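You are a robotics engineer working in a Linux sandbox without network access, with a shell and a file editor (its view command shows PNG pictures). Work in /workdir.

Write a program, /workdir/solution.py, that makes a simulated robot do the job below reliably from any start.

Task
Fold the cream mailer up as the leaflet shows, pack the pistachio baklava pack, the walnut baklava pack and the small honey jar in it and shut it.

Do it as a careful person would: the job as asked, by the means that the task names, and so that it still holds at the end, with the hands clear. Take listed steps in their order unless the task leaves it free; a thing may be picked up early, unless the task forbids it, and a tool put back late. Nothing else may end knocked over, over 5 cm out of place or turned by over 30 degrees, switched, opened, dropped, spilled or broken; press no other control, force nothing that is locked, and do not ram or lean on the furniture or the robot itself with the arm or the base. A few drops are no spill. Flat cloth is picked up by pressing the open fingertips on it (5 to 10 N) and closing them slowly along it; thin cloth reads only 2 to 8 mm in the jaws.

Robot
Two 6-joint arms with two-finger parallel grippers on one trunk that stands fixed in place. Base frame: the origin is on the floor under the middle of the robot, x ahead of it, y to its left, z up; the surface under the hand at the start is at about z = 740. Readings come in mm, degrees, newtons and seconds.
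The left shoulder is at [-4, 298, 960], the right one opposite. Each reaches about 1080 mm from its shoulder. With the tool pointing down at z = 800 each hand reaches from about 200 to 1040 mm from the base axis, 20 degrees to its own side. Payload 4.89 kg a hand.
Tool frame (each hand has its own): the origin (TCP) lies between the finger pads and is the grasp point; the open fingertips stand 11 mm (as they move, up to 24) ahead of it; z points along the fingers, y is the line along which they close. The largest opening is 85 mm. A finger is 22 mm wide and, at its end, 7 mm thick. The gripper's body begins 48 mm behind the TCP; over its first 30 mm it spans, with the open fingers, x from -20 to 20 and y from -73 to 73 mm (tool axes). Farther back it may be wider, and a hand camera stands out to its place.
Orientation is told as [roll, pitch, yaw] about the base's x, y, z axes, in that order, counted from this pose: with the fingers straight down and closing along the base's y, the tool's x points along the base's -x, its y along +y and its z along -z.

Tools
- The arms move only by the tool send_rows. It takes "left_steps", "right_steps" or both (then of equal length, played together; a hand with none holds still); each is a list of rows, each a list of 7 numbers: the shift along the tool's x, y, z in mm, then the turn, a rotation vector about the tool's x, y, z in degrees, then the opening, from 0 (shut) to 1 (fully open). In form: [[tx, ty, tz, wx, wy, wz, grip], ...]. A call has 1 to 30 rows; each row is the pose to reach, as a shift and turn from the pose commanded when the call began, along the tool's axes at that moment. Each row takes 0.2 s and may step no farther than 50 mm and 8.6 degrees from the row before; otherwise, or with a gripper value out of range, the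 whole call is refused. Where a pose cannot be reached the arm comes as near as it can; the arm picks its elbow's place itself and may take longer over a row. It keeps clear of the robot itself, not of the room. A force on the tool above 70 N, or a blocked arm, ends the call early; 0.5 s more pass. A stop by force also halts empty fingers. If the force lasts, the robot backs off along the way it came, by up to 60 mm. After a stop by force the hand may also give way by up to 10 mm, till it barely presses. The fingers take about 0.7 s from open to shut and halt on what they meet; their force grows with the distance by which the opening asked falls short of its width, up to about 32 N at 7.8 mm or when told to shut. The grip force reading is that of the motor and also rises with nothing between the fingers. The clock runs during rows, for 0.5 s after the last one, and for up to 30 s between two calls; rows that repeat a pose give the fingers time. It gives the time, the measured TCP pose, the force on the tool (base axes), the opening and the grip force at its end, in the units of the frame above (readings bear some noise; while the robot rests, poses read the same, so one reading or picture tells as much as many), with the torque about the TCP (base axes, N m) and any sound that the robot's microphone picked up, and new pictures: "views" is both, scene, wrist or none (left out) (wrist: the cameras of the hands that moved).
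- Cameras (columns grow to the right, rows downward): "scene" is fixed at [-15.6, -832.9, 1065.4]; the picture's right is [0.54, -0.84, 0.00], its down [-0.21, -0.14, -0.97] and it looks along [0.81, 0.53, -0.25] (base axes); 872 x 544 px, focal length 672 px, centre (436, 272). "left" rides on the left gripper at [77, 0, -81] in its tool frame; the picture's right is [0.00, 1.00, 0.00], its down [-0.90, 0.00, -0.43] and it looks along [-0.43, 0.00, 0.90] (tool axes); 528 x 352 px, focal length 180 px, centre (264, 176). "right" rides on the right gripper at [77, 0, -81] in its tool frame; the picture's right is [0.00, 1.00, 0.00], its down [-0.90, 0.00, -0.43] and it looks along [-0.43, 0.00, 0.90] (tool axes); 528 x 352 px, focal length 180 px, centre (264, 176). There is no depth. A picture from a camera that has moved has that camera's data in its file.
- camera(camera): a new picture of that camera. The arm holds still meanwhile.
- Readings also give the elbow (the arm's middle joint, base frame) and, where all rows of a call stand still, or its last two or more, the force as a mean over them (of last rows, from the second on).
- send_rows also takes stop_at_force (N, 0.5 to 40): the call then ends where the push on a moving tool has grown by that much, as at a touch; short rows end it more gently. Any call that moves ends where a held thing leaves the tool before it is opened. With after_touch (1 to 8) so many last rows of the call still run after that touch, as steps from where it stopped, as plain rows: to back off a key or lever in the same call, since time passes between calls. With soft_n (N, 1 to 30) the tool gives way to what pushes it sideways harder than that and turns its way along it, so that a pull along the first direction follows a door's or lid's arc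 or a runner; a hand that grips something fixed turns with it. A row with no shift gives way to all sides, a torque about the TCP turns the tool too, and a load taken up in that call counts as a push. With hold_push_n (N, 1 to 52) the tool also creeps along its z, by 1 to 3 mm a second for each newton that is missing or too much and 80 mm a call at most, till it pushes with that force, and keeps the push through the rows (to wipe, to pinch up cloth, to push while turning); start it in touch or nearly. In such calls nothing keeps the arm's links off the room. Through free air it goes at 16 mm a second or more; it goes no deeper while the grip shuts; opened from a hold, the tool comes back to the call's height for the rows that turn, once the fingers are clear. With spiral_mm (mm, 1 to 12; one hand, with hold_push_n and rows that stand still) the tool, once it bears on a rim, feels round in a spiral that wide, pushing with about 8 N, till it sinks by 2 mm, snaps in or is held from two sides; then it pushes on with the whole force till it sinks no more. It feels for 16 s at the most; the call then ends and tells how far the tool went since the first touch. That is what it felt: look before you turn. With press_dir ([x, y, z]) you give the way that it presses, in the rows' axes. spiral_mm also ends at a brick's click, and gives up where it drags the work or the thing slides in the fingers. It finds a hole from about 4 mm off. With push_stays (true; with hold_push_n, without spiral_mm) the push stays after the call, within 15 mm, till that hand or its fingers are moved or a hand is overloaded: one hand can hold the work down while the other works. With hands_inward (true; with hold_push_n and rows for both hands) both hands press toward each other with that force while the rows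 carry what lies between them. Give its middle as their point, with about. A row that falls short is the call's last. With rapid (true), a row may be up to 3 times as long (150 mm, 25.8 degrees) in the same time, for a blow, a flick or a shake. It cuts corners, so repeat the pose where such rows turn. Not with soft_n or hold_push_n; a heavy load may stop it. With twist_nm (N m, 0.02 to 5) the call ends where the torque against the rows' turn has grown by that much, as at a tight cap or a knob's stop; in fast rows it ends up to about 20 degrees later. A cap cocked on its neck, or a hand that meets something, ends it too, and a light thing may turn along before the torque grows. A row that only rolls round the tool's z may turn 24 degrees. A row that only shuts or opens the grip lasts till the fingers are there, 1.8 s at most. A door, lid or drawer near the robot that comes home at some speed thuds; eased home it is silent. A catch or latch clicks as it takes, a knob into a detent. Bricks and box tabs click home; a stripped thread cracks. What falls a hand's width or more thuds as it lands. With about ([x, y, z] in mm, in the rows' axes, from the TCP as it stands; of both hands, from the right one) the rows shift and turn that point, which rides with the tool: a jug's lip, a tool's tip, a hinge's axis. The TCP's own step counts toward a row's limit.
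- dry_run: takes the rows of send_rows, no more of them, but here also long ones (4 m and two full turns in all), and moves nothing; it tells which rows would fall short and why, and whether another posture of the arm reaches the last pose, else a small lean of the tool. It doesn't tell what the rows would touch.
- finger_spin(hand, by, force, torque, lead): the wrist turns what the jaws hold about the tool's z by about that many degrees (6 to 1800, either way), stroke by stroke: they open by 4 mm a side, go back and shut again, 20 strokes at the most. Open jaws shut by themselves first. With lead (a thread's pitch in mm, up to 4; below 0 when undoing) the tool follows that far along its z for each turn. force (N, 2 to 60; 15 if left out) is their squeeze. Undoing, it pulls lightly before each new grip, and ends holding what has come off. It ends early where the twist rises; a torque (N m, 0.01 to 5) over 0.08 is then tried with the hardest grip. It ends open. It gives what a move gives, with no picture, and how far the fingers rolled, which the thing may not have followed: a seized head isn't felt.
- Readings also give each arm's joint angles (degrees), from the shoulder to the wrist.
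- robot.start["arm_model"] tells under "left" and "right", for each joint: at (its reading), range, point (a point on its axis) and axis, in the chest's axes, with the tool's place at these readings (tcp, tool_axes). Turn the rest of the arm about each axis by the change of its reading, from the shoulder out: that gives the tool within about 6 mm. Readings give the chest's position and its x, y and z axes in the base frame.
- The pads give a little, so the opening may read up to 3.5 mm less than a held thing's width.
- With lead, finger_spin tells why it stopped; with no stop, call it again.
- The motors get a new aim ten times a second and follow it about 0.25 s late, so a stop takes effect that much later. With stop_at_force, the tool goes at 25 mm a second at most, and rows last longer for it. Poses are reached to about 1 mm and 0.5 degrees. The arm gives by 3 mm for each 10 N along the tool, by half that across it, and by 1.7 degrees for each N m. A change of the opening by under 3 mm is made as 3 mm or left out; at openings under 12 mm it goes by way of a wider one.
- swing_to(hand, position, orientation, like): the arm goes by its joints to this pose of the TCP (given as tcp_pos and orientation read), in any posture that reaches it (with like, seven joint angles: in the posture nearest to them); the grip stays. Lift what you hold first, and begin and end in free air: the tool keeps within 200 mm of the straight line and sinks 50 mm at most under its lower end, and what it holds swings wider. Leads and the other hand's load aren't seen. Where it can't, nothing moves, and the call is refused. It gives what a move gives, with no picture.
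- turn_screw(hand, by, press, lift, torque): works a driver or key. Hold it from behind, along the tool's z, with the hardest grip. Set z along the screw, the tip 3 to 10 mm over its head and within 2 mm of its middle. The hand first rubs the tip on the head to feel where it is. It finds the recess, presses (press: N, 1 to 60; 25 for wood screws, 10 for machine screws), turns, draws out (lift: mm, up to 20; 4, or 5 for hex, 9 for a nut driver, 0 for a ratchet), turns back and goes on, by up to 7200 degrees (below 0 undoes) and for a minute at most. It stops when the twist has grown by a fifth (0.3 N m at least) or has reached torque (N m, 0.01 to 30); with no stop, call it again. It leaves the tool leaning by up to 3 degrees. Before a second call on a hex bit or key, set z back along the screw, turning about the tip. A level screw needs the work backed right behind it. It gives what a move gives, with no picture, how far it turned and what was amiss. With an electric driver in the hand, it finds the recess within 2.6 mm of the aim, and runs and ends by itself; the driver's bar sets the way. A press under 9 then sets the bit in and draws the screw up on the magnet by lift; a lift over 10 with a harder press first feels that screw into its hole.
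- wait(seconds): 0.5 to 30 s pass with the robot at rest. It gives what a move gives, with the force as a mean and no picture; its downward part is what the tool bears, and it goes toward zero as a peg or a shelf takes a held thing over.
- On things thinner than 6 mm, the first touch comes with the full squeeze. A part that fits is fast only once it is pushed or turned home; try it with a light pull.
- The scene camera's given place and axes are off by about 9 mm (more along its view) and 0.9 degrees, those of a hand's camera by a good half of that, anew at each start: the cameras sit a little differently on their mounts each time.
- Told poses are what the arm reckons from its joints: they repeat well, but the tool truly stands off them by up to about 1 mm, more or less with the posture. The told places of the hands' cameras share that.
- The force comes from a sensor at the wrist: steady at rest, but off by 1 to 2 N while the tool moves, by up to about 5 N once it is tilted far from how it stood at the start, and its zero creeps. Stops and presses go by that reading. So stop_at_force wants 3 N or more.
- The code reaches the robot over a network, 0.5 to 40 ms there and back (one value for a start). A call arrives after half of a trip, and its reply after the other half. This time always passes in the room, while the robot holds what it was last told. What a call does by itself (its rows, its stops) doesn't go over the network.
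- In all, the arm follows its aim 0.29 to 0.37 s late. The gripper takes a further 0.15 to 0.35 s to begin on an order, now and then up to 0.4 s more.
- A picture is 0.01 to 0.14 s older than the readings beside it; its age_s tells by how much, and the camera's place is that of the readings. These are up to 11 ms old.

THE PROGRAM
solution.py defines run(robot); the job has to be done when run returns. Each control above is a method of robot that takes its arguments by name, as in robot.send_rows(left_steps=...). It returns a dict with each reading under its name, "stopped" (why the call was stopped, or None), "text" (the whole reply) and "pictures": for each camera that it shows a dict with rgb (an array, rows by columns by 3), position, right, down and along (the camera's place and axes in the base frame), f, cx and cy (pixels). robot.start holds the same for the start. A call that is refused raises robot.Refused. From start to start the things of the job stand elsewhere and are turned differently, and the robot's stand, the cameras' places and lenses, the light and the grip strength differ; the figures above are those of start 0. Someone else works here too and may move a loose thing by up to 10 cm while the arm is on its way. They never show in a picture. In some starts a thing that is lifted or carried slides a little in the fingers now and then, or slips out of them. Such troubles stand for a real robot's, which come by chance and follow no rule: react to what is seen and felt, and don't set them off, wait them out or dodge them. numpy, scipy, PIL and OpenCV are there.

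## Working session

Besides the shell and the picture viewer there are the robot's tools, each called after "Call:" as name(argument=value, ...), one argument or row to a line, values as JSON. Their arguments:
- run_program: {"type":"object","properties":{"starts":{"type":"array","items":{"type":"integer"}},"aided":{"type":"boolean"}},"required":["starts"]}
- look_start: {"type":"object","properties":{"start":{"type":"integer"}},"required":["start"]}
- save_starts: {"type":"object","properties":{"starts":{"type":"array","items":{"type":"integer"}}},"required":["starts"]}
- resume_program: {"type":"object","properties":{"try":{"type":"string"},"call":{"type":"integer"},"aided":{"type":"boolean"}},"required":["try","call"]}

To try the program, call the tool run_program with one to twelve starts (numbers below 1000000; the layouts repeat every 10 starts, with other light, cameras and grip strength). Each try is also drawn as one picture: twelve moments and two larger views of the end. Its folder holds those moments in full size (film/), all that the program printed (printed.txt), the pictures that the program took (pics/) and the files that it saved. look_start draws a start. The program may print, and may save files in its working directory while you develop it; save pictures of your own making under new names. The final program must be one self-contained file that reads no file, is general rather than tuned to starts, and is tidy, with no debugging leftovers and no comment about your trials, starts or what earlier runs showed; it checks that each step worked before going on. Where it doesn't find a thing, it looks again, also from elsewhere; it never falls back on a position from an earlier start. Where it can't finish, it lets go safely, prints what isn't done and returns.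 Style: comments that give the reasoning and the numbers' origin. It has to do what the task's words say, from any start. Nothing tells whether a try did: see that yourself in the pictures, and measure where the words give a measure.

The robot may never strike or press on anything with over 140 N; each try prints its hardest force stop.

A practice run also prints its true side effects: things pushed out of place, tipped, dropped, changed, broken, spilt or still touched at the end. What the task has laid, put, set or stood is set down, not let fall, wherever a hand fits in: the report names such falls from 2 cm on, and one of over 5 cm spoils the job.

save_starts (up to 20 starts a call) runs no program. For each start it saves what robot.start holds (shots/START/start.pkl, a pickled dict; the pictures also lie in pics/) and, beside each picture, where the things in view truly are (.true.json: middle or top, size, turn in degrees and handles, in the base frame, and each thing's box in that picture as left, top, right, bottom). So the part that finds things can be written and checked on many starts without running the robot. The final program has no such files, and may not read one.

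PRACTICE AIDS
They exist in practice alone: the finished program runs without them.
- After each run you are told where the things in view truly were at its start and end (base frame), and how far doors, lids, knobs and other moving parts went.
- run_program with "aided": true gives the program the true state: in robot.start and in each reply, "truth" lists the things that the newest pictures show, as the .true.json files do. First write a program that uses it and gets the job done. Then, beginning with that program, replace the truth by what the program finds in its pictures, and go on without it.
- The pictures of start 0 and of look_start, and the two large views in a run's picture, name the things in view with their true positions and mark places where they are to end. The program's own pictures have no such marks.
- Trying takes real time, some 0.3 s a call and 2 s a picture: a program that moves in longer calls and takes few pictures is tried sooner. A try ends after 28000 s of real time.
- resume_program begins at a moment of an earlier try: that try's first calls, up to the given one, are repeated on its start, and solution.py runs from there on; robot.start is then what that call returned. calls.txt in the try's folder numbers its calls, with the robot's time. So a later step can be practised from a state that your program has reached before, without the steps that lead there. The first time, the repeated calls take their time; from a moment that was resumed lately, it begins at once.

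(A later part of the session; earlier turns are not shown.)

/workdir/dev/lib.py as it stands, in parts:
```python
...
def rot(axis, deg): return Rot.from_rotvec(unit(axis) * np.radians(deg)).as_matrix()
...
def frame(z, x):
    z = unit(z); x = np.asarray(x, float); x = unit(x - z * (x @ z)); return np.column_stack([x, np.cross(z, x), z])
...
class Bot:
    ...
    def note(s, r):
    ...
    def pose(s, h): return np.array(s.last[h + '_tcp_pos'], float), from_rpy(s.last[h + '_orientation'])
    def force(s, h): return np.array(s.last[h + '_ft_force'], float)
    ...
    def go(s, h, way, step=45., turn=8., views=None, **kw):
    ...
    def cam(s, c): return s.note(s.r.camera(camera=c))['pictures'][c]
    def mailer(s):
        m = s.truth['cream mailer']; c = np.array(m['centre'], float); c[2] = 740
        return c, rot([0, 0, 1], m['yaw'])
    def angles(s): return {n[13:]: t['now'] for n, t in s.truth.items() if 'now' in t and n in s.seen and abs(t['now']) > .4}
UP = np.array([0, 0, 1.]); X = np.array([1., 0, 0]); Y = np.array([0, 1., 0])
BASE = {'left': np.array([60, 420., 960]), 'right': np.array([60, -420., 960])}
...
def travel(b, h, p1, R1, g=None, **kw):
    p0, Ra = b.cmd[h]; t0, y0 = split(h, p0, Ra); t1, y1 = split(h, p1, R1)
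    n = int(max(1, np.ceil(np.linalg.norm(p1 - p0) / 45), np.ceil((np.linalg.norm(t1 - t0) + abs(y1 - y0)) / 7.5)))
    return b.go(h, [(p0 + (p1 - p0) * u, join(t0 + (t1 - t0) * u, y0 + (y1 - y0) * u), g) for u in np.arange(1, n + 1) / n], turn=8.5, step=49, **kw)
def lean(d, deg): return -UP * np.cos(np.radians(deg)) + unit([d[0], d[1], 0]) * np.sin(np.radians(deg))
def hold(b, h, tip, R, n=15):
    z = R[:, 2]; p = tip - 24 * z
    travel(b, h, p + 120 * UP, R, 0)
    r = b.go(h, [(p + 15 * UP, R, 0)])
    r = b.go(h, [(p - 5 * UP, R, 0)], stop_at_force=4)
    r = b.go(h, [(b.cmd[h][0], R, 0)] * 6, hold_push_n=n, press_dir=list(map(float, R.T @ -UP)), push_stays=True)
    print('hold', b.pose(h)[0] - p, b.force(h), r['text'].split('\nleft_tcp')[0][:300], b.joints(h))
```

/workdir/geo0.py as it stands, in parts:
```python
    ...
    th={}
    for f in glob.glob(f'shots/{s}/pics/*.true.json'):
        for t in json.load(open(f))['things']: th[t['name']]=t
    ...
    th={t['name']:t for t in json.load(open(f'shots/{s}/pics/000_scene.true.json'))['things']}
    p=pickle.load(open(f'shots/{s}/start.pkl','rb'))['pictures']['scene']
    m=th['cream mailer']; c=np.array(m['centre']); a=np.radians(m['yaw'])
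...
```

```bash
cd /workdir; cat runs/003_start8/calls.txt | cut -c1-100; cat > dev/e3.py <<'E'
def run(robot):
    b = Bot(robot); print(list(robot.start.keys()))
    b.cam('scene')
    c, M = b.mailer(); W, H = 'right', 'left'
    P = lambda x, y, z: c + M @ np.array([x, y, z])
    Rv = frame(-UP, M @ X)
    def T(x, y, z, R=Rv): return (P(x, y, z) - 24 * R[:, 2], R, 0)
    f0 = b.force(W); zt = 0
    def show(tag, views=True):
        print(tag, 'tip', M.T @ (b.pose(W)[0] + 24 * b.pose(W)[1][:, 2] - c), 'cmd', M.T @ (b.cmd[W][0] + 24 * b.cmd[W][1][:, 2] - c), 'F', M.T @ (b.force(W) - f0), b.last['stopped'], b.angles(), b.truth['cream mailer']['centre'])
    for x in (233, 232, 231, 230, 229):
        b.go(W, [T(x, 0, .7)] * 3); show('in')
    x0 = 229 - 11 - 93.3 - .5
    for a in (3, 8, 15, 25):
        a = np.radians(a)
        b.go(W, [T(93.3 + 11 + x0 * np.cos(a), 0, zt + 1 + x0 * np.sin(a))] * 3, views='scene'); show('lift %.0f' % np.degrees(a))
    b.go(W, [T(260, 0, 60)] * 3, views='scene'); show('off')
E
cat dev/lib.py dev/e3.py > solution.py
```

```text
1 6.1 s send_rows
2 7.3 s send_rows
3 8.8 s send_rows
4 10.6 s send_rows
5 13.8 s send_rows
6 14.8 s send_rows
7 16.2 s send_rows
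8 17.2 s send_rows
9 18.8 s send_rows
10 20.0 s send_rows
11 21.3 s send_rows
12 22.6 s send_rows
13 23.8 s send_rows
14 25.4 s send_rows
```

Call:
resume_program(
  try="003_start8",
  call=8,
  aided=true,
)

```text
start 8: the program ran to its end; ended at 30 s after 11 calls; force stops 0; side effects: gift box is still touched; picture: runs/004_start8/film.png
truly, at the start (base frame, mm): cream mailer middle [699.0, -322.0, 741.0], turned -126.0 degrees; pistachio baklava pack middle [934.0, -87.0, 754.0], turned -95.0 degrees; cream mailer inside top [702.0, -324.0, 743.0], turned -126.0 degrees; walnut baklava pack middle [978.0, -278.0, 754.0], turned -11.0 degrees; small honey jar middle [618.0, -639.0, 756.0], turned -164.0 degrees; cream mailer right front ear middle [562.0, -365.0, 741.0], turned to -0.0 degrees (shut 90.0, open 0.0); cream mailer right inner wall middle [587.0, -477.0, 741.0], turned to 0.0 degrees (shut 90.0, open 0.0); cream mailer right wall top middle [607.0, -450.0, 741.0], turned to 0.0 degrees (shut 90.0, open 0.0); cream mailer right outer wall middle [626.0, -422.0, 741.0], turned to -0.0 degrees (shut 90.0, open 0.0); cream mailer left front ear middle [697.0, -178.0, 741.0], turned to -0.0 degrees (shut 90.0, open 0.0); cream mailer front wall middle [629.0, -271.0, 741.0], turned to 0.0 degrees (shut 90.0, open 0.0); cream mailer right back ear middle [701.0, -465.0, 741.0], turned to 0.0 degrees (shut 90.0, open 0.0); cream mailer left wall top middle [791.0, -194.0, 741.0], turned to 0.0 degrees (shut 90.0, open 0.0); cream mailer left inner wall middle [811.0, -167.0, 741.0], turned to 0.0 degrees (shut 90.0, open 0.0); cream mailer left outer wall middle [772.0, -221.0, 741.0], turned to -0.0 degrees (shut 90.0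, open 0.0)
truly, at the end (base frame, mm): cream mailer middle [700.0, -321.0, 741.0], turned -126.0 degrees; pistachio baklava pack middle [934.0, -87.0, 754.0], turned -95.0 degrees; cream mailer inside top [703.0, -324.0, 743.0], turned -126.0 degrees; walnut baklava pack middle [978.0, -278.0, 754.0], turned -11.0 degrees; small honey jar middle [618.0, -639.0, 756.0], turned -164.0 degrees; cream mailer left outer wall middle [773.0, -221.0, 742.0], turned to 0.0 degrees (shut 90.0, open 0.0); cream mailer front wall middle [630.0, -271.0, 742.0], turned to 0.1 degrees (shut 90.0, open 0.0); cream mailer left front ear middle [698.0, -178.0, 742.0], turned to 0.0 degrees (shut 90.0, open 0.0); cream mailer right inner wall middle [588.0, -476.0, 743.0], turned to 0.5 degrees (shut 90.0, open 0.0); cream mailer left wall top middle [793.0, -194.0, 742.0], turned to -0.0 degrees (shut 90.0, open 0.0); cream mailer back wall middle [771.0, -373.0, 741.0], turned to 0.0 degrees (shut 90.0, open 0.0); cream mailer left back ear middle [837.0, -279.0, 742.0], turned to 0.0 degrees (shut 90.0, open 0.0); cream mailer right wall top middle [608.0, -449.0, 742.0], turned to 0.4 degrees (shut 90.0, open 0.0); cream mailer left inner wall middle [812.0, -167.0, 742.0], turned to -0.0 degrees (shut 90.0, open 0.0); cream mailer right outer wall middle [628.0, -422.0, 742.0], turned to 0.4 degrees (shut 90.0, open 0.0); cream mailer right front ear middle [563.0, -364.0, 742.0], turned to 0.0 degrees (shut 90.0, open 0.0)
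truly, parts that move: cream mailer right front ear turns from 90 (shut) to 0 (open) degrees: -0 at the start, -0 to -0 on the way, 0 at the end; cream mailer right inner wall turns from 90 (shut) to 0 (open) degrees: 0 at the start, 0 to 6.7 on the way, 0.5 at the end; cream mailer right wall top turns from 90 (shut) to 0 (open) degrees: 0 at the start, 0 to 7.2 on the way, 0.4 at the end; cream mailer right outer wall turns from 90 (shut) to 0 (open) degrees: -0 at the start, -0 to 8.3 on the way, 0.4 at the end; cream mailer left front ear turns from 90 (shut) to 0 (open) degrees: -0 at the start, -0 to -0 on the way, 0 at the end; cream mailer front wall turns from 90 (shut) to 0 (open) degrees: 0 at the start, 0 to 0.1 on the way, 0.1 at the end; cream mailer right back ear turns from 90 (shut) to 0 (open) degrees: 0 at the start, 0 to 0 on the way, 0 at the end; cream mailer left wall top turns from 90 (shut) to 0 (open) degrees: 0 at the start, 0 to 0 on the way, -0 at the end
['stopped', 'text', 't', 'left_tcp_pos', 'left_orientation', 'left_ft_force', 'left_still pressing with', 'left_moment', 'left_finger_gap', 'left_finger_force', 'left_joint angles', 'left_elbow', 'right_tcp_pos', 'right_orientation', 'right_ft_force', 'right_moment', 'right_finger_gap', 'right_finger_force', 'right_joint angles', 'right_elbow', "right joints allow a turn about the tool's z of", 'chest position', 'chest axes', 'truth', 'pictures', 'arm_model']
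in tip [232.9  -0.2   0.6] cmd [233.   -0.    0.7] F [-0.2 -0.4  0.1] None {} [699.0, -322.0, 741.0]
in tip [231.9  -0.1   1. ] cmd [232.    0.    0.7] F [-0.2  0.2 -0.1] None {} [699.0, -322.0, 741.0]
in tip [231.1  -0.2   0.3] cmd [231.    0.    0.7] F [0.2 0.2 0.1] None {} [699.0, -322.0, 741.0]
in tip [231.1  -0.1   0.5] cmd [230.   -0.    0.7] F [2.9 0.1 0.1] None {} [699.0, -322.0, 741.0]
in tip [231.    0.2   0.7] cmd [229.    0.    0.7] F [ 5.1 -0.   0.3] None {} [700.0, -322.0, 741.0]
lift 3 tip [229.7  -0.1   7.4] cmd [228.3   0.    7.5] F [ 6.3  0.4 -0.5] None {'right inner wall': 1.1, 'right wall top': 1.3, 'right outer wall': 2.0} [700.0, -321.0, 741.0]
lift 8 tip [228.5  -0.2  18.6] cmd [227.3   0.   18.3] F [ 3.4  0.5 -0.5] None {'right inner wall': 3.4, 'right wall top': 3.8, 'right outer wall': 4.7} [700.0, -321.0, 741.0]
lift 15 tip [224.8   0.1  33.4] cmd [224.3  -0.   33.1] F [ 3.6 -1.4 -0.2] None {'right inner wall': 6.7, 'right wall top': 7.2, 'right outer wall': 8.3} [700.0, -321.0, 741.0]
lift 25 tip [216.7   0.1  53.8] cmd [216.9   0.   53.5] F [-0.  -0.1 -0.7] None {'right inner wall': 0.5} [700.0, -321.0, 741.0]
off tip [260.1  -0.   59.6] cmd [260.  -0.  60.] F [-0.3 -0.1 -0.8] None {'right inner wall': 0.5} [700.0, -321.0, 741.0]
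```

```bash
cd /workdir; cat > dev/e3.py <<'E'
def run(robot):
    b = Bot(robot)
    b.cam('scene')
    c, M = b.mailer(); W, H = 'right', 'left'
    P = lambda x, y, z: c + M @ np.array([x, y, z])
    def T(x, z, t=0, y=0):
        R = frame(lean(-M @ X, t), M @ X)
        return (P(x, y, z) - R @ np.array([-11, 0, 24.]), R, 0)
    f0 = b.force(W)
    def show(tag):
        p, R = b.pose(W)
        print(tag, 'tip', M.T @ (p + R @ np.array([-11, 0, 24.]) - c), 'F', M.T @ (np.array(b.last.get('right_mean force')) - f0), b.last['stopped'], list(b.angles().items()), b.truth['cream mailer']['centre'])
    b.go(W, [T(222, .7), T(218, .7), T(218, .7), T(217.3, 7.5), T(216.3, 18), T(212, 30, 8)] + [T(208, 33, 40)] * 4, views='scene'); show('lift')
    b.go(W, [T(180, 33, 45)] * 4, views='scene'); show('under')
    for a in (30, 50, 70, 90, 110):
        s = np.radians(a); r = 45
        k = T(93.3 + r * np.cos(s) + 1.5 * np.sin(s), 1.5 + r * np.sin(s) - 1.5 * np.cos(s), 45 if a < 60 else 55)
        back = T(150, 33, 55)
        b.go(W, [k] * 4, views='scene', step=15); show('push %d' % a)
        b.go(W, [back] * 4, views='scene', step=15); show('  rel')
    b.note(robot.wait(seconds=20)); b.cam('scene'); show('later')
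E
cat dev/lib.py dev/e3.py > solution.py
```

```text
(no output)
```

Call:
resume_program(
  try="003_start8",
  call=8,
  aided=true,
)

```text
start 8: the program ran to its end; ended at 62 s after 15 calls; force stops 0; side effects: gift box is still touched; picture: runs/005_start8/film.png
truly, at the start (base frame, mm): cream mailer middle [699.0, -322.0, 741.0], turned -126.0 degrees; pistachio baklava pack middle [934.0, -87.0, 754.0], turned -95.0 degrees; cream mailer inside top [702.0, -324.0, 743.0], turned -126.0 degrees; walnut baklava pack middle [978.0, -278.0, 754.0], turned -11.0 degrees; small honey jar middle [618.0, -639.0, 756.0], turned -164.0 degrees; cream mailer right front ear middle [562.0, -365.0, 741.0], turned to -0.0 degrees (shut 90.0, open 0.0); cream mailer right inner wall middle [587.0, -477.0, 741.0], turned to 0.0 degrees (shut 90.0, open 0.0); cream mailer right wall top middle [607.0, -450.0, 741.0], turned to 0.0 degrees (shut 90.0, open 0.0); cream mailer right outer wall middle [626.0, -422.0, 741.0], turned to -0.0 degrees (shut 90.0, open 0.0); cream mailer left front ear middle [697.0, -178.0, 741.0], turned to -0.0 degrees (shut 90.0, open 0.0); cream mailer front wall middle [629.0, -271.0, 741.0], turned to 0.0 degrees (shut 90.0, open 0.0); cream mailer right back ear middle [701.0, -465.0, 741.0], turned to 0.0 degrees (shut 90.0, open 0.0); cream mailer left wall top middle [791.0, -194.0, 741.0], turned to 0.0 degrees (shut 90.0, open 0.0); cream mailer left inner wall middle [811.0, -167.0, 741.0], turned to 0.0 degrees (shut 90.0, open 0.0); cream mailer left outer wall middle [772.0, -221.0, 741.0], turned to -0.0 degrees (shut 90.0, open 0.0)
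truly, at the end (base frame, mm): cream mailer middle [701.0, -321.0, 741.0], turned -126.0 degrees; pistachio baklava pack middle [934.0, -87.0, 754.0], turned -95.0 degrees; cream mailer inside top [705.0, -323.0, 743.0], turned -126.0 degrees; walnut baklava pack middle [978.0, -278.0, 754.0], turned -11.0 degrees; small honey jar middle [618.0, -639.0, 756.0], turned -164.0 degrees; cream mailer right inner wall middle [590.0, -476.0, 742.0], turned to 1.2 degrees (shut 90.0, open 0.0); cream mailer right wall top middle [609.0, -449.0, 742.0], turned to -0.4 degrees (shut 90.0, open 0.0); cream mailer right outer wall middle [629.0, -422.0, 742.0], turned to 0.1 degrees (shut 90.0, open 0.0); cream mailer left outer wall middle [774.0, -220.0, 741.0], turned to 0.0 degrees (shut 90.0, open 0.0); cream mailer front wall middle [631.0, -270.0, 742.0], turned to 0.2 degrees (shut 90.0, open 0.0); cream mailer left front ear middle [699.0, -178.0, 742.0], turned to 0.1 degrees (shut 90.0, open 0.0); cream mailer left wall top middle [794.0, -193.0, 742.0], turned to -0.0 degrees (shut 90.0, open 0.0); cream mailer right front ear middle [565.0, -364.0, 742.0], turned to -0.0 degrees (shut 90.0, open 0.0); cream mailer right back ear middle [704.0, -464.0, 742.0], turned to -0.0 degrees (shut 90.0, open 0.0); cream mailer back wall middle [772.0, -372.0, 741.0], turned to 0.0 degrees (shut 90.0, open 0.0); cream mailer left back ear middle [838.0, -278.0, 742.0], turned to 0.1 degrees (shut 90.0, open 0.0)
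truly, parts that move: cream mailer right front ear turns from 90 (shut) to 0 (open) degrees: -0 at the start, -0 to -0 on the way, -0 at the end; cream mailer right inner wall turns from 90 (shut) to 0 (open) degrees: 0 at the start, 0 to 16.7 on the way, 1.2 at the end; cream mailer right wall top turns from 90 (shut) to 0 (open) degrees: 0 at the start, -0.5 to 15.1 on the way, -0.4 at the end; cream mailer right outer wall turns from 90 (shut) to 0 (open) degrees: -0 at the start, -0 to 0.1 on the way, 0.1 at the end; cream mailer left front ear turns from 90 (shut) to 0 (open) degrees: -0 at the start, -0 to 0.1 on the way, 0.1 at the end; cream mailer front wall turns from 90 (shut) to 0 (open) degrees: 0 at the start, 0 to 0.2 on the way, 0.2 at the end; cream mailer right back ear turns from 90 (shut) to 0 (open) degrees: 0 at the start, 0 to 0 on the way, -0 at the end; cream mailer left wall top turns from 90 (shut) to 0 (open) degrees: 0 at the start, 0 to 0 on the way, -0 at the end
lift tip [209.2   0.4  33.8] F [5.9 0.6 1.1] None [('right inner wall', 16.7), ('right wall top', 15.1)] [701.0, -321.0, 741.0]
under tip [179.8  -0.5  33.2] F [-0.2  0.8 -0.9] None [('right inner wall', 1.2), ('right wall top', -0.5)] [701.0, -321.0, 741.0]
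push 30 tip [133.3  -1.   22.6] F [ 0.6 -0.1 -0.6] None [('right inner wall', 1.2), ('right wall top', -0.5)] [701.0, -321.0, 741.0]
  rel tip [150.    0.   33.4] F [ 0.  0. -1.] None [('right inner wall', 1.2), ('right wall top', -0.5)] [701.0, -321.0, 741.0]
push 50 tip [122.9  -0.5  35.7] F [ 0.4  0.6 -1. ] None [('right inner wall', 1.2), ('right wall top', -0.5)] [701.0, -321.0, 741.0]
  rel tip [149.7  -0.6  33.4] F [ 0.1  0.1 -1.1] None [('right inner wall', 1.2), ('right wall top', -0.5)] [701.0, -321.0, 741.0]
push 70 tip [109.6  -1.   43.6] F [ 0.4  0.2 -0.9] None [('right inner wall', 1.2), ('right wall top', -0.5)] [701.0, -321.0, 741.0]
  rel tip [149.4  -1.2  33.4] F [ 0.1  0.2 -1.2] None [('right inner wall', 1.2), ('right wall top', -0.5)] [701.0, -321.0, 741.0]
push 90 tip [95.  -0.8 47.1] F [ 0.2  0.2 -1.1] None [('right inner wall', 1.2), ('right wall top', -0.5)] [701.0, -321.0, 741.0]
  rel tip [149.4  -0.9  32.8] F [ 0.1  0.3 -1.2] None [('right inner wall', 1.2), ('right wall top', -0.5)] [701.0, -321.0, 741.0]
push 110 tip [78.8 -1.1 44.7] F [ 0.1  0.3 -1. ] None [('right inner wall', 1.2), ('right wall top', -0.5)] [701.0, -321.0, 741.0]
  rel tip [149.5  -0.6  33.2] F [ 0.2  0.1 -1. ] None [('right inner wall', 1.2)] [701.0, -321.0, 741.0]
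later tip [149.4  -0.6  33.2] F [-0.   0.1 -1. ] None [('right inner wall', 1.2)] [701.0, -321.0, 741.0]
```

```bash
cd /workdir; cat > dev/e4.py <<'E'
def run(robot):
    b = Bot(robot)
    c, M = b.mailer(); W, H = 'right', 'left'
    P = lambda x, y, z: c + M @ np.array([x, y, z])
    tip = P(-62, 35, 3); d = tip - BASE[H]
    z = lean(d, 27); R = frame(z, M @ np.array([-.4, .9, 0]))
    hold(b, H, tip, R, 20)
    def T(o, z, t=0, x=70):
        R = frame(lean(M @ Y, t), -M @ Y)
        return (P(x, -56.5 - o, z) - R @ np.array([-11, 0, 24.]), R, 0)
    def A(a, r, n=-.8, t=0):
        s = np.radians(a); return T(r * np.cos(s) - n * np.sin(s), 1.5 + r * np.sin(s) + n * np.cos(s), t)
    travel(b, W, *T(70, 100))
    b.go(W, [T(70, 10), T(70, .7), T(70, .7), T(70, .7)]); f0 = b.force(W)
    def show(tag):
        p, R = b.pose(W)
        print(tag, 'tip', M.T @ (p + R @ np.array([-11, 0, 24.]) - c), 'F', M.T @ (np.array(b.last.get('right_mean force')) - f0), b.last['stopped'], list(b.angles().items()), b.truth['cream mailer']['centre'])
    for r in (61, 60, 59):
        b.go(W, [A(0, r)] * 3); show('in')
    b.go(W, [A(a, 59) for a in (0, 10, 20, 30, 30, 30)], views='scene'); show('30')
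    b.go(W, [A(a, 59) for a in (40, 50, 60, 60, 60)], views='scene'); show('60')
    b.go(W, [A(60, 70), T(75, 60), T(75, 60), T(75, 60)], views='scene'); show('rel')
    b.go(W, [T(75, 10, 0), T(75, 10, 40), T(55, 10, 45)])
    for a in (60, 75, 90, 105, 120):
        b.go(W, [A(a, 40, -1.5, 50)] * 4, views='scene', step=15); show('push %d' % a)
        b.go(W, [T(55, 15, 45)] * 4, views='scene', step=15); show('  rel')
    b.note(robot.wait(seconds=20)); b.cam('scene'); show('later')
E
cat dev/lib.py dev/e4.py > solution.py
```

```text
(no output)
```

Call:
run_program(
  starts=[8],
  aided=true,
)

```text
start 8: the program ran to its end; ended at 68 s after 25 calls; force stops 0; side effects: gift box is still touched; picture: runs/006_start8/film.png
truly, at the start (base frame, mm): cream mailer middle [699.0, -322.0, 741.0], turned -126.0 degrees; pistachio baklava pack middle [934.0, -87.0, 754.0], turned -95.0 degrees; cream mailer inside top [702.0, -324.0, 743.0], turned -126.0 degrees; walnut baklava pack middle [978.0, -278.0, 754.0], turned -11.0 degrees; small honey jar middle [618.0, -639.0, 756.0], turned -164.0 degrees; cream mailer right front ear middle [562.0, -365.0, 741.0], turned to -0.0 degrees (shut 90.0, open 0.0); cream mailer right inner wall middle [587.0, -477.0, 741.0], turned to 0.0 degrees (shut 90.0, open 0.0); cream mailer right wall top middle [607.0, -450.0, 741.0], turned to 0.0 degrees (shut 90.0, open 0.0); cream mailer right outer wall middle [626.0, -422.0, 741.0], turned to -0.0 degrees (shut 90.0, open 0.0); cream mailer left front ear middle [697.0, -178.0, 741.0], turned to -0.0 degrees (shut 90.0, open 0.0); cream mailer front wall middle [629.0, -271.0, 741.0], turned to 0.0 degrees (shut 90.0, open 0.0); cream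 mailer right back ear middle [701.0, -465.0, 741.0], turned to 0.0 degrees (shut 90.0, open 0.0); cream mailer left wall top middle [791.0, -194.0, 741.0], turned to 0.0 degrees (shut 90.0, open 0.0); cream mailer left inner wall middle [811.0, -167.0, 741.0], turned to 0.0 degrees (shut 90.0, open 0.0); cream mailer left outer wall middle [772.0, -221.0, 741.0], turned to -0.0 degrees (shut 90.0, open 0.0)
truly, at the end (base frame, mm): cream mailer middle [700.0, -322.0, 741.0], turned -126.0 degrees; pistachio baklava pack middle [934.0, -87.0, 754.0], turned -95.0 degrees; cream mailer inside top [703.0, -325.0, 743.0], turned -126.0 degrees; walnut baklava pack middle [978.0, -278.0, 754.0], turned -11.0 degrees; small honey jar middle [618.0, -639.0, 756.0], turned -164.0 degrees; cream mailer left outer wall middle [772.0, -222.0, 742.0], turned to 0.0 degrees (shut 90.0, open 0.0); cream mailer right front ear middle [563.0, -366.0, 742.0], turned to 0.0 degrees (shut 90.0, open 0.0); cream mailer left back ear middle [836.0, -279.0, 742.0], turned to 0.0 degrees (shut 90.0, open 0.0); cream mailer front wall middle [629.0, -272.0, 742.0], turned to 0.0 degrees (shut 90.0, open 0.0); cream mailer back wall middle [771.0, -373.0, 741.0], turned to 0.0 degrees (shut 90.0, open 0.0); cream mailer left wall top middle [792.0, -194.0, 742.0], turned to -0.0 degrees (shut 90.0, open 0.0); cream mailer left front ear middle [697.0, -179.0, 742.0], turned to 0.0 degrees (shut 90.0, open 0.0); cream mailer left inner wall middle [811.0, -167.0, 742.0], turned to -0.0 degrees (shut 90.0, open 0.0); cream mailer right outer wall middle [628.0, -423.0, 742.0], turned to 0.0 degrees (shut 90.0, open 0.0); cream mailer left lid wing middle [901.0, -338.0, 741.0], turned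 to 0.0 degrees (shut 90.0, open 0.0); cream mailer lid middle [840.0, -423.0, 742.0], turned to -0.0 degrees (shut 90.0, open 0.0)
truly, parts that move: cream mailer right front ear turns from 90 (shut) to 0 (open) degrees: -0 at the start, -0 to -0 on the way, 0 at the end; cream mailer right inner wall turns from 90 (shut) to 0 (open) degrees: 0 at the start, 0 to 0 on the way, -0 at the end; cream mailer right wall top turns from 90 (shut) to 0 (open) degrees: 0 at the start, 0 to 0 on the way, -0 at the end; cream mailer right outer wall turns from 90 (shut) to 0 (open) degrees: -0 at the start, -0 to -0 on the way, 0 at the end; cream mailer left front ear turns from 90 (shut) to 0 (open) degrees: -0 at the start, -0 to -0 on the way, 0 at the end; cream mailer front wall turns from 90 (shut) to 0 (open) degrees: 0 at the start, 0 to 0.9 on the way, 0 at the end; cream mailer right back ear turns from 90 (shut) to 0 (open) degrees: 0 at the start, 0 to 0 on the way, 0 at the end; cream mailer left wall top turns from 90 (shut) to 0 (open) degrees: 0 at the start, 0 to 0 on the way, -0 at the end
hold [ 0.2 -0.6  4. ] [-3.4  3.7 20.1] t: 11.1 [  36.7   75.4   33.8  136.2   86.2 -151.5]
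in tip [  70.1 -117.6    1.2] F [-0.2 -0.2 -0.8] None [] [699.0, -322.0, 741.0]
in tip [  70.4 -116.9    1.8] F [ 0.  -0.2 -0.8] None [] [699.0, -322.0, 741.0]
in tip [  70.1 -116.8    1.3] F [ 1.1 -2.7  0.3] None [] [699.0, -322.0, 741.0]
30 tip [  70.4 -108.    30.4] F [ 0.  -0.5 -0.9] None [('front wall', 0.9)] [700.0, -322.0, 741.0]
60 tip [ 70.2 -86.6  52.8] F [-0.2 -0.6 -0.7] None [('front wall', 0.9)] [700.0, -322.0, 741.0]
rel tip [  70.2 -132.1   60.3] F [ 0.1 -0.6 -0.7] None [('front wall', 0.9)] [700.0, -322.0, 741.0]
push 60 tip [ 70.4 -77.6  36. ] F [ 1.2 -0.3 -1.6] None [('front wall', 0.9)] [700.0, -322.0, 741.0]
  rel tip [  70.4 -111.3   15.4] F [ 1.1 -0.4 -1.5] None [('front wall', 0.9)] [700.0, -322.0, 741.0]
push 75 tip [ 70.9 -68.   40. ] F [ 0.9 -0.9 -1.6] None [('front wall', 0.9)] [700.0, -322.0, 741.0]
  rel tip [  70.5 -111.5   15.8] F [ 1.2 -0.6 -1.6] None [('front wall', 0.9)] [700.0, -322.0, 741.0]
push 90 tip [ 70.6 -57.7  41.8] F [ 1.  -0.7 -1.7] None [('front wall', 0.9)] [700.0, -322.0, 741.0]
  rel tip [  69.9 -111.8   15.7] F [ 0.9 -0.3 -1.6] None [('front wall', 0.9)] [700.0, -322.0, 741.0]
push 105 tip [ 70.2 -47.9  40.7] F [ 1.2 -0.4 -1.8] None [('front wall', 0.9)] [700.0, -322.0, 741.0]
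  rel tip [  70.3 -111.1   15.4] F [ 0.9 -0.3 -1.5] None [('front wall', 0.9)] [700.0, -322.0, 741.0]
push 120 tip [ 70.4 -38.1  37.7] F [ 1.  -0.4 -1.6] None [] [700.0, -322.0, 741.0]
  rel tip [  70.3 -111.4   15.8] F [ 1.  -0.6 -1.8] None [] [700.0, -322.0, 741.0]
later tip [  70.3 -111.4   15.8] F [ 1.  -0.6 -1.8] None [] [700.0, -322.0, 741.0]
```

```bash
cd /workdir; head -8 runs/006_start8/calls.txt; cat > dev/e4.py <<'E'
def run(robot):
    b = Bot(robot); b.cam('scene')
    c, M = b.mailer(); W, H = 'right', 'left'
    P = lambda x, y, z: c + M @ np.array([x, y, z])
    # support function of the tip
    for ax, t in ((0, 0), (0, 20), (0, 45), (1, 20), (1, 35)):
        R = frame(lean(M @ Y, t), -M @ Y) if ax == 0 else frame(lean(M @ Y, t), M @ X)
        k = np.array([11, 0, 24.]) if ax == 0 else np.array([0, 7 * np.sign(-R[2, 1]), 24.])
        travel(b, W, P(250, -70, 40) - R @ k, R, 0)
        b.go(W, [(P(250, -70, 4) - R @ k, R, 0)] * 3); f0 = np.array(b.last['right_mean force']); out = []
        for z in (-1.5, -3):
            b.go(W, [(P(250, -70, z) - R @ k, R, 0)] * 3); p, Rm = b.pose(W); out += [round((p + Rm @ k)[2] - 740, 1), round(b.last['right_mean force'][2] - f0[2], 1)]
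        print(ax, t, out)
        b.go(W, [(P(250, -70, 40) - R @ k, R, 0)])
    def T(o, z, t=0, x=70):
        R = frame(lean(M @ Y, t), -M @ Y)
        return (P(x, -56.5 - o, z) - R @ np.array([-11, 0, 24.]), R, 0)
    def A(a, r, n=-1.5, t=0):
        s = np.radians(a); return T(r * np.cos(s) - n * np.sin(s), 1.5 + r * np.sin(s) + n * np.cos(s), t)
    travel(b, W, *T(70, 100))
    b.go(W, [T(70, 10), T(70, 2), T(70, 2), T(70, 2)]); f0 = b.force(W)
    def show(tag):
        p, R = b.pose(W)
        print(tag, 'tip', M.T @ (p + R @ np.array([-11, 0, 24.]) - c), 'F', M.T @ (np.array(b.last.get('right_mean force')) - f0), b.last['stopped'], list(b.angles().items()), b.truth['cream mailer']['centre'])
    b.go(W, [T(64, -.5)] * 3); show('down')
    for r in (59, 57):
        b.go(W, [T(r, -.5)] * 3); show('in')
    b.go(W, [A(a, 57) for a in (0, 5, 10, 10, 10)], views='scene'); show('10')
    b.go(W, [A(a, 57) for a in (20, 30, 30, 30)], views='scene'); show('30')
    b.go(W, [A(a, 57) for a in (40, 50, 60, 60, 60)], views='scene'); show('60')
    b.go(W, [A(60, 70), T(75, 60), T(75, 60), T(75, 60)], views='scene'); show('rel')
    if b.angles().get('front wall', 0) < 12: return
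    b.go(W, [T(75, 10, 0), T(75, 10, 40), T(55, 10, 45)])
    for a in (60, 75, 90, 105, 120):
        b.go(W, [A(a, 40, -1.5, 50)] * 4, views='scene', step=15); show('push %d' % a)
        b.go(W, [T(55, 15, 45)] * 4, views='scene', step=15); show('  rel')
    b.note(robot.wait(seconds=20)); b.cam('scene'); show('later')
E
cat dev/lib.py dev/e4.py > solution.py
```

```text
1 6.5 s send_rows
2 7.7 s send_rows
3 9.2 s send_rows
4 11.1 s send_rows
5 12.9 s send_rows
6 14.6 s send_rows
7 15.8 s send_rows
8 17.1 s send_rows
```

Call:
resume_program(
  try="006_start8",
  call=4,
  aided=true,
)

```text
start 8: the program ran to its end; ended at 61 s after 35 calls; force stops 0; side effects: gift box is still touched; picture: runs/007_start8/film.png
truly, at the start (base frame, mm): cream mailer middle [699.0, -322.0, 741.0], turned -126.0 degrees; pistachio baklava pack middle [934.0, -87.0, 754.0], turned -95.0 degrees; cream mailer inside top [702.0, -324.0, 743.0], turned -126.0 degrees; walnut baklava pack middle [978.0, -278.0, 754.0], turned -11.0 degrees; small honey jar middle [618.0, -639.0, 756.0], turned -164.0 degrees; cream mailer right front ear middle [562.0, -365.0, 741.0], turned to -0.0 degrees (shut 90.0, open 0.0); cream mailer right inner wall middle [587.0, -477.0, 741.0], turned to 0.0 degrees (shut 90.0, open 0.0); cream mailer right wall top middle [607.0, -450.0, 741.0], turned to 0.0 degrees (shut 90.0, open 0.0); cream mailer right outer wall middle [626.0, -422.0, 741.0], turned to -0.0 degrees (shut 90.0, open 0.0); cream mailer left front ear middle [697.0, -178.0, 741.0], turned to -0.0 degrees (shut 90.0, open 0.0); cream mailer front wall middle [629.0, -271.0, 741.0], turned to 0.0 degrees (shut 90.0, open 0.0); cream mailer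 right back ear middle [701.0, -465.0, 741.0], turned to 0.0 degrees (shut 90.0, open 0.0); cream mailer left wall top middle [791.0, -194.0, 741.0], turned to 0.0 degrees (shut 90.0, open 0.0); cream mailer left inner wall middle [811.0, -167.0, 741.0], turned to 0.0 degrees (shut 90.0, open 0.0); cream mailer left outer wall middle [772.0, -221.0, 741.0], turned to -0.0 degrees (shut 90.0, open 0.0)
truly, at the end (base frame, mm): cream mailer middle [701.0, -323.0, 741.0], turned -125.0 degrees; pistachio baklava pack middle [934.0, -87.0, 754.0], turned -95.0 degrees; cream mailer inside top [704.0, -326.0, 743.0], turned -125.0 degrees; walnut baklava pack middle [978.0, -278.0, 754.0], turned -11.0 degrees; small honey jar middle [618.0, -639.0, 756.0], turned -164.0 degrees; cream mailer left outer wall middle [771.0, -222.0, 741.0], turned to 0.0 degrees (shut 90.0, open 0.0); cream mailer left back ear middle [836.0, -278.0, 742.0], turned to 0.0 degrees (shut 90.0, open 0.0); cream mailer back wall middle [772.0, -373.0, 742.0], turned to 0.0 degrees (shut 90.0, open 0.0); cream mailer left wall top middle [791.0, -194.0, 742.0], turned to -0.0 degrees (shut 90.0, open 0.0); cream mailer right front ear middle [565.0, -369.0, 742.0], turned to 0.0 degrees (shut 90.0, open 0.0); cream mailer front wall middle [629.0, -274.0, 742.0], turned to 0.6 degrees (shut 90.0, open 0.0); cream mailer left front ear middle [696.0, -180.0, 742.0], turned to 0.0 degrees (shut 90.0, open 0.0); cream mailer left inner wall middle [810.0, -167.0, 742.0], turned to -0.0 degrees (shut 90.0, open 0.0); cream mailer left lid wing middle [902.0, -336.0, 742.0], turned to 0.0 degrees (shut 90.0, open 0.0); cream mailer lid middle [842.0, -422.0, 742.0], turned to -0.0 degrees (shut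 90.0, open 0.0); cream mailer right outer wall middle [630.0, -425.0, 742.0], turned to 0.0 degrees (shut 90.0, open 0.0)
truly, parts that move: cream mailer right front ear turns from 90 (shut) to 0 (open) degrees: -0 at the start, -0 to -0 on the way, 0 at the end; cream mailer right inner wall turns from 90 (shut) to 0 (open) degrees: 0 at the start, 0 to 0 on the way, -0 at the end; cream mailer right wall top turns from 90 (shut) to 0 (open) degrees: 0 at the start, 0 to 0 on the way, -0 at the end; cream mailer right outer wall turns from 90 (shut) to 0 (open) degrees: -0 at the start, -0 to -0 on the way, 0 at the end; cream mailer left front ear turns from 90 (shut) to 0 (open) degrees: -0 at the start, -0 to -0 on the way, 0 at the end; cream mailer front wall turns from 90 (shut) to 0 (open) degrees: 0 at the start, 0 to 5.6 on the way, 0.6 at the end; cream mailer right back ear turns from 90 (shut) to 0 (open) degrees: 0 at the start, 0 to 0 on the way, 0 at the end; cream mailer left wall top turns from 90 (shut) to 0 (open) degrees: 0 at the start, 0 to 0 on the way, -0 at the end
0 0 [np.float64(-0.1), np.float64(5.5), np.float64(-0.1), np.float64(10.1)]
0 20 [np.float64(-0.1), np.float64(5.4), np.float64(-0.1), np.float64(9.7)]
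0 45 [np.float64(-0.1), np.float64(5.2), np.float64(-0.1), np.float64(10.4)]
1 20 [np.float64(-1.1), np.float64(2.1), np.float64(-1.1), np.float64(6.9)]
1 35 [np.float64(-1.4), np.float64(0.2), np.float64(-1.4), np.float64(3.9)]
down tip [  69.6 -119.5   -0.1] F [ 0.6 -1.1  2.7] None [] [699.0, -322.0, 741.0]
in tip [  69.9 -116.7   -0.2] F [ 1.  -4.4  2.8] None [] [700.0, -322.0, 741.0]
in tip [  70.1 -115.4   -0.1] F [ 1.3 -6.1  3.5] None [] [700.0, -322.0, 741.0]
10 tip [  70.7 -113.6    7.6] F [ 1.7 -3.5 -1.1] None [('front wall', 5.6)] [700.0, -323.0, 741.0]
30 tip [  69.9 -106.    28.6] F [ 0.6 -0.3 -0.3] None [('front wall', 0.6)] [701.0, -323.0, 741.0]
60 tip [ 69.8 -85.7  49.6] F [ 0.4 -0.1 -0.3] None [('front wall', 0.6)] [701.0, -323.0, 741.0]
rel tip [  70.2 -130.8   59.7] F [ 0.8 -0.4 -0.3] None [('front wall', 0.6)] [701.0, -323.0, 741.0]
```

```bash
cd /workdir; cat > dev/e5.py <<'E'
def run(robot):
    b = Bot(robot); b.cam('scene')
    c, M = b.mailer(); W, H = 'left', 'right'
    P = lambda x, y, z: c + M @ np.array([x, y, z])
    hold(b, H, P(50, 10, 3), frame(lean(-M @ X, 15), -M @ Y + .0 * M @ X) @ rot(UP, 0) if 0 else frame(lean(-M @ X, 15), M @ X), 20)
    def T(o, z, t=50, x=-55):
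        R = frame(lean(M @ Y, t), -M @ Y)
        return (P(x, -56.5 - o, z) - R @ np.array([-11, 0, 24.]), R, 0)
    def A(a, r, n=-1.5, t=50):
        s = np.radians(a); return T(r * np.cos(s) - n * np.sin(s), 1.5 + r * np.sin(s) + n * np.cos(s), t)
    travel(b, W, *T(90, 100))
    b.go(W, [T(80, -5), T(56, -5), T(56, -5), T(56, -5)]); f0 = np.array(b.last[W + '_mean force'])
    def show(tag):
        p, R = b.pose(W)
        print(tag, 'tip', M.T @ (p + R @ np.array([-11, 0, 24.]) - c), 'F', np.round(M.T @ (np.array(b.last.get(W + '_mean force')) - f0), 2).tolist(), b.last['stopped'], list(b.angles().items()), b.truth['cream mailer']['centre'])
    show('under')
    for a in (10, 20):
        b.go(W, [A(a, 55)] * 4, views='scene', step=15); show('push %d' % a)
    for a in (30, 45, 60, 75, 90, 105, 120, 135):
        b.go(W, [A(a, 48)] * 4, views='scene', step=15); show('push %d' % a)
        b.go(W, [A(max(10, a - 70), 50)] * 4, views='scene', step=15); show('  rel')
    b.note(robot.wait(seconds=20)); b.cam('scene'); show('later')
E
cat dev/lib.py dev/e5.py > solution.py
```

```text
(no output)
```

Call:
run_program(
  starts=[8],
  aided=true,
)

```text
start 8: the program ran to its end; ended at 68 s after 27 calls; force stops 0; side effects: gift box is still touched; picture: runs/008_start8/film.png
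truly, at the start (base frame, mm): cream mailer middle [699.0, -322.0, 741.0], turned -126.0 degrees; pistachio baklava pack middle [934.0, -87.0, 754.0], turned -95.0 degrees; cream mailer inside top [702.0, -324.0, 743.0], turned -126.0 degrees; walnut baklava pack middle [978.0, -278.0, 754.0], turned -11.0 degrees; small honey jar middle [618.0, -639.0, 756.0], turned -164.0 degrees; cream mailer right front ear middle [562.0, -365.0, 741.0], turned to -0.0 degrees (shut 90.0, open 0.0); cream mailer right inner wall middle [587.0, -477.0, 741.0], turned to 0.0 degrees (shut 90.0, open 0.0); cream mailer right wall top middle [607.0, -450.0, 741.0], turned to 0.0 degrees (shut 90.0, open 0.0); cream mailer right outer wall middle [626.0, -422.0, 741.0], turned to -0.0 degrees (shut 90.0, open 0.0); cream mailer left front ear middle [697.0, -178.0, 741.0], turned to -0.0 degrees (shut 90.0, open 0.0); cream mailer front wall middle [629.0, -271.0, 741.0], turned to 0.0 degrees (shut 90.0, open 0.0); cream mailer right back ear middle [701.0, -465.0, 741.0], turned to 0.0 degrees (shut 90.0, open 0.0); cream mailer left wall top middle [791.0, -194.0, 741.0], turned to 0.0 degrees (shut 90.0, open 0.0); cream mailer left inner wall middle [811.0, -167.0, 741.0], turned to 0.0 degrees (shut 90.0, open 0.0); cream mailer left outer wall middle [772.0, -221.0, 741.0], turned to -0.0 degrees (shut 90.0, open 0.0)
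truly, at the end (base frame, mm): cream mailer middle [712.0, -328.0, 741.0], turned -135.0 degrees; pistachio baklava pack middle [934.0, -87.0, 754.0], turned -95.0 degrees; cream mailer inside top [715.0, -330.0, 743.0], turned -135.0 degrees; walnut baklava pack middle [978.0, -278.0, 754.0], turned -11.0 degrees; small honey jar middle [618.0, -639.0, 756.0], turned -164.0 degrees; cream mailer front wall middle [660.0, -275.0, 766.0], turned to 54.2 degrees (shut 90.0, open 0.0); cream mailer right outer wall middle [624.0, -415.0, 742.0], turned to 0.7 degrees (shut 90.0, open 0.0); cream mailer right back ear middle [691.0, -469.0, 742.0], turned to 0.5 degrees (shut 90.0, open 0.0); cream mailer right front ear middle [579.0, -357.0, 765.0], turned to 0.0 degrees (shut 90.0, open 0.0); cream mailer back wall middle [774.0, -389.0, 741.0], turned to 0.0 degrees (shut 90.0, open 0.0); cream mailer left front ear middle [741.0, -194.0, 765.0], turned to -0.0 degrees (shut 90.0, open 0.0); cream mailer right wall top middle [600.0, -439.0, 742.0], turned to -0.0 degrees (shut 90.0, open 0.0); cream mailer right inner wall middle [577.0, -463.0, 743.0], turned to -0.0 degrees (shut 90.0, open 0.0); cream mailer left outer wall middle [800.0, -240.0, 742.0], turned to 0.1 degrees (shut 90.0, open 0.0); cream mailer right lid wing middle [760.0, -524.0, 742.0], turned to 0.4 degrees (shut 90.0, open 0.0); cream mailer lid middle [834.0, -450.0, 742.0], turned to -0.0 degrees (shut 90.0, open 0.0)
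truly, parts that move: cream mailer right front ear turns from 90 (shut) to 0 (open) degrees: -0 at the start, -0 to -0 on the way, 0 at the end; cream mailer right inner wall turns from 90 (shut) to 0 (open) degrees: 0 at the start, 0 to 0 on the way, -0 at the end; cream mailer right wall top turns from 90 (shut) to 0 (open) degrees: 0 at the start, 0 to 0 on the way, -0 at the end; cream mailer right outer wall turns from 90 (shut) to 0 (open) degrees: -0 at the start, -0 to 0.7 on the way, 0.7 at the end; cream mailer left front ear turns from 90 (shut) to 0 (open) degrees: -0 at the start, -0 to -0 on the way, -0 at the end; cream mailer front wall turns from 90 (shut) to 0 (open) degrees: 0 at the start, 0 to 107.3 on the way, 54.2 at the end; cream mailer right back ear turns from 90 (shut) to 0 (open) degrees: 0 at the start, 0 to 0.5 on the way, 0.5 at the end; cream mailer left wall top turns from 90 (shut) to 0 (open) degrees: 0 at the start, 0 to 0 on the way, -0 at the end
8] F [-1.13, -2.31, -4.22] None [('front wall', 20.5)] [701.0, -322.0, 741.0]
push 30 tip [-54.9 -99.5  25.2] F [-1.0, -3.06, -3.44] None [('front wall', 28.2)] [704.0, -323.0, 741.0]
  rel tip [ -54.8 -106.6    8.8] F [-0.08, -0.62, 0.1] None [('front wall', 11.2)] [704.0, -323.0, 741.0]
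push 45 tip [-55.4 -91.9  33.3] F [-1.15, -2.5, -4.16] None [('front wall', 38.2)] [704.0, -323.0, 742.0]
  rel tip [ -54.4 -106.     9.5] F [-0.16, -0.31, 0.28] None [('front wall', 16.1)] [704.0, -323.0, 741.0]
push 60 tip [-54.6 -82.4  41.5] F [-0.5, -2.37, -2.43] None [('right outer wall', 0.5), ('front wall', 50.5), ('right back ear', 0.5)] [705.0, -323.0, 742.0]
  rel tip [ -54.6 -106.4    9. ] F [-0.08, -0.48, 0.49] None [('right outer wall', 0.5), ('front wall', 22.9), ('right back ear', 0.5)] [705.0, -324.0, 741.0]
push 75 tip [-55.2 -70.8  47. ] F [-0.09, -2.97, -2.63] None [('right outer wall', 0.5), ('front wall', 63.3), ('right back ear', 0.5)] [706.0, -324.0, 742.0]
  rel tip [ -55.2 -106.2    9.4] F [-0.38, -0.58, 0.44] None [('right outer wall', 0.5), ('front wall', 30.0), ('right back ear', 0.5)] [706.0, -324.0, 741.0]
push 90 tip [-55.1 -58.6  49.7] F [-0.6, -3.71, -2.73] None [('right outer wall', 0.5), ('front wall', 73.8), ('right back ear', 0.5)] [708.0, -325.0, 741.0]
  rel tip [ -55.3 -104.5   17.7] F [-0.12, -0.58, 0.02] None [('right outer wall', 0.5), ('front wall', 35.7), ('right back ear', 0.5)] [708.0, -325.0, 741.0]
push 105 tip [-55.2 -46.7  48.1] F [0.04, -4.2, -2.49] None [('right outer wall', 0.5), ('front wall', 82.9), ('right back ear', 0.5)] [710.0, -326.0, 741.0]
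  rel tip [-54.8 -98.4  29.3] F [0.02, -0.62, 0.2] None [('right outer wall', 0.5), ('front wall', 40.9), ('right back ear', 0.5)] [710.0, -326.0, 741.0]
push 120 tip [-54.7 -34.7  44. ] F [0.93, -4.91, -1.06] None [('front wall', 95.3), ('right back ear', 0.5)] [711.0, -327.0, 741.0]
  rel tip [-54.7 -90.   39.4] F [-0.27, -0.74, 0.14] None [('front wall', 47.5), ('right back ear', 0.5)] [711.0, -327.0, 741.0]
push 135 tip [-54.1 -25.3  37. ] F [1.41, -5.22, 0.43] None [('right outer wall', 0.7), ('front wall', 107.3), ('right back ear', 0.5)] [712.0, -328.0, 741.0]
  rel tip [-55.  -79.6  46.5] F [-0.23, -0.7, -0.02] None [('right outer wall', 0.7), ('front wall', 54.2), ('right back ear', 0.5)] [712.0, -328.0, 741.0]
later tip [-54.8 -79.6  46.5] F [-0.22, -0.37, -0.09] None [('right outer wall', 0.7), ('front wall', 54.2), ('right back ear', 0.5)] [712.0, -328.0, 741.0]
```

```bash
cd /workdir
cat > dev/tab.py <<'E'
import pickle,numpy as np,cv2,json,glob
tiles=[]
for s in range(10):
    th={}
    for f in glob.glob(f'shots/{s}/pics/*.true.json'):
        for t in json.load(open(f))['things']: th[t['name']]=t
    st=pickle.load(open(f'shots/{s}/start.pkl','rb'))
    S=3.
    y,x=np.meshgrid(np.arange(1000,-1000,-S)*1.,np.arange(1400,0,-S)*1.)
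    if th['cream mailer']['centre'][1]<0: y=y[:,266:]; x=x[:,266:]
    else: y=y[:,:401]; x=x[:,:401]
    out=np.zeros(x.shape+(3,),'u1')
    for cam in ('scene','right','left') if th['cream mailer']['centre'][1]>0 else ('scene','left','right'):
        p=st['pictures'][cam]
        P=np.stack([x,y,x*0+740],-1)-p['position']
        z=P@p['along']; u=P@p['right']/z*p['f']+p['cx']; v=P@p['down']/z*p['f']+p['cy']
        im=cv2.remap(p['rgb'],u.astype('f4'),v.astype('f4'),cv2.INTER_LINEAR)
        ok=(z>0)&(u>0)&(v>0)&(u<p['rgb'].shape[1]-1)&(v<p['rgb'].shape[0]-1)
        if cam!='scene': ok&=(v<210)|((abs(u-264)<70)&(v<320))
        out[ok]=im[ok]
    for by in (420,-420):
        c=(int((y[0,0]-by)/S),int((1400-60)/S))
        cv2.circle(out,c,int(915/S),(255,255,0),1); cv2.circle(out,c,int(1030/S),(255,0,255),1)
    cv2.putText(out,str(s),(5,25),0,.9,(255,255,255),2)
    tiles.append(out[:400,:400])
cv2.imwrite('view/tab.png',np.vstack([np.hstack(tiles[:5]),np.hstack(tiles[5:])])[:,:,::-1])
E
python3 dev/tab.py
```

```text
(no output)
```

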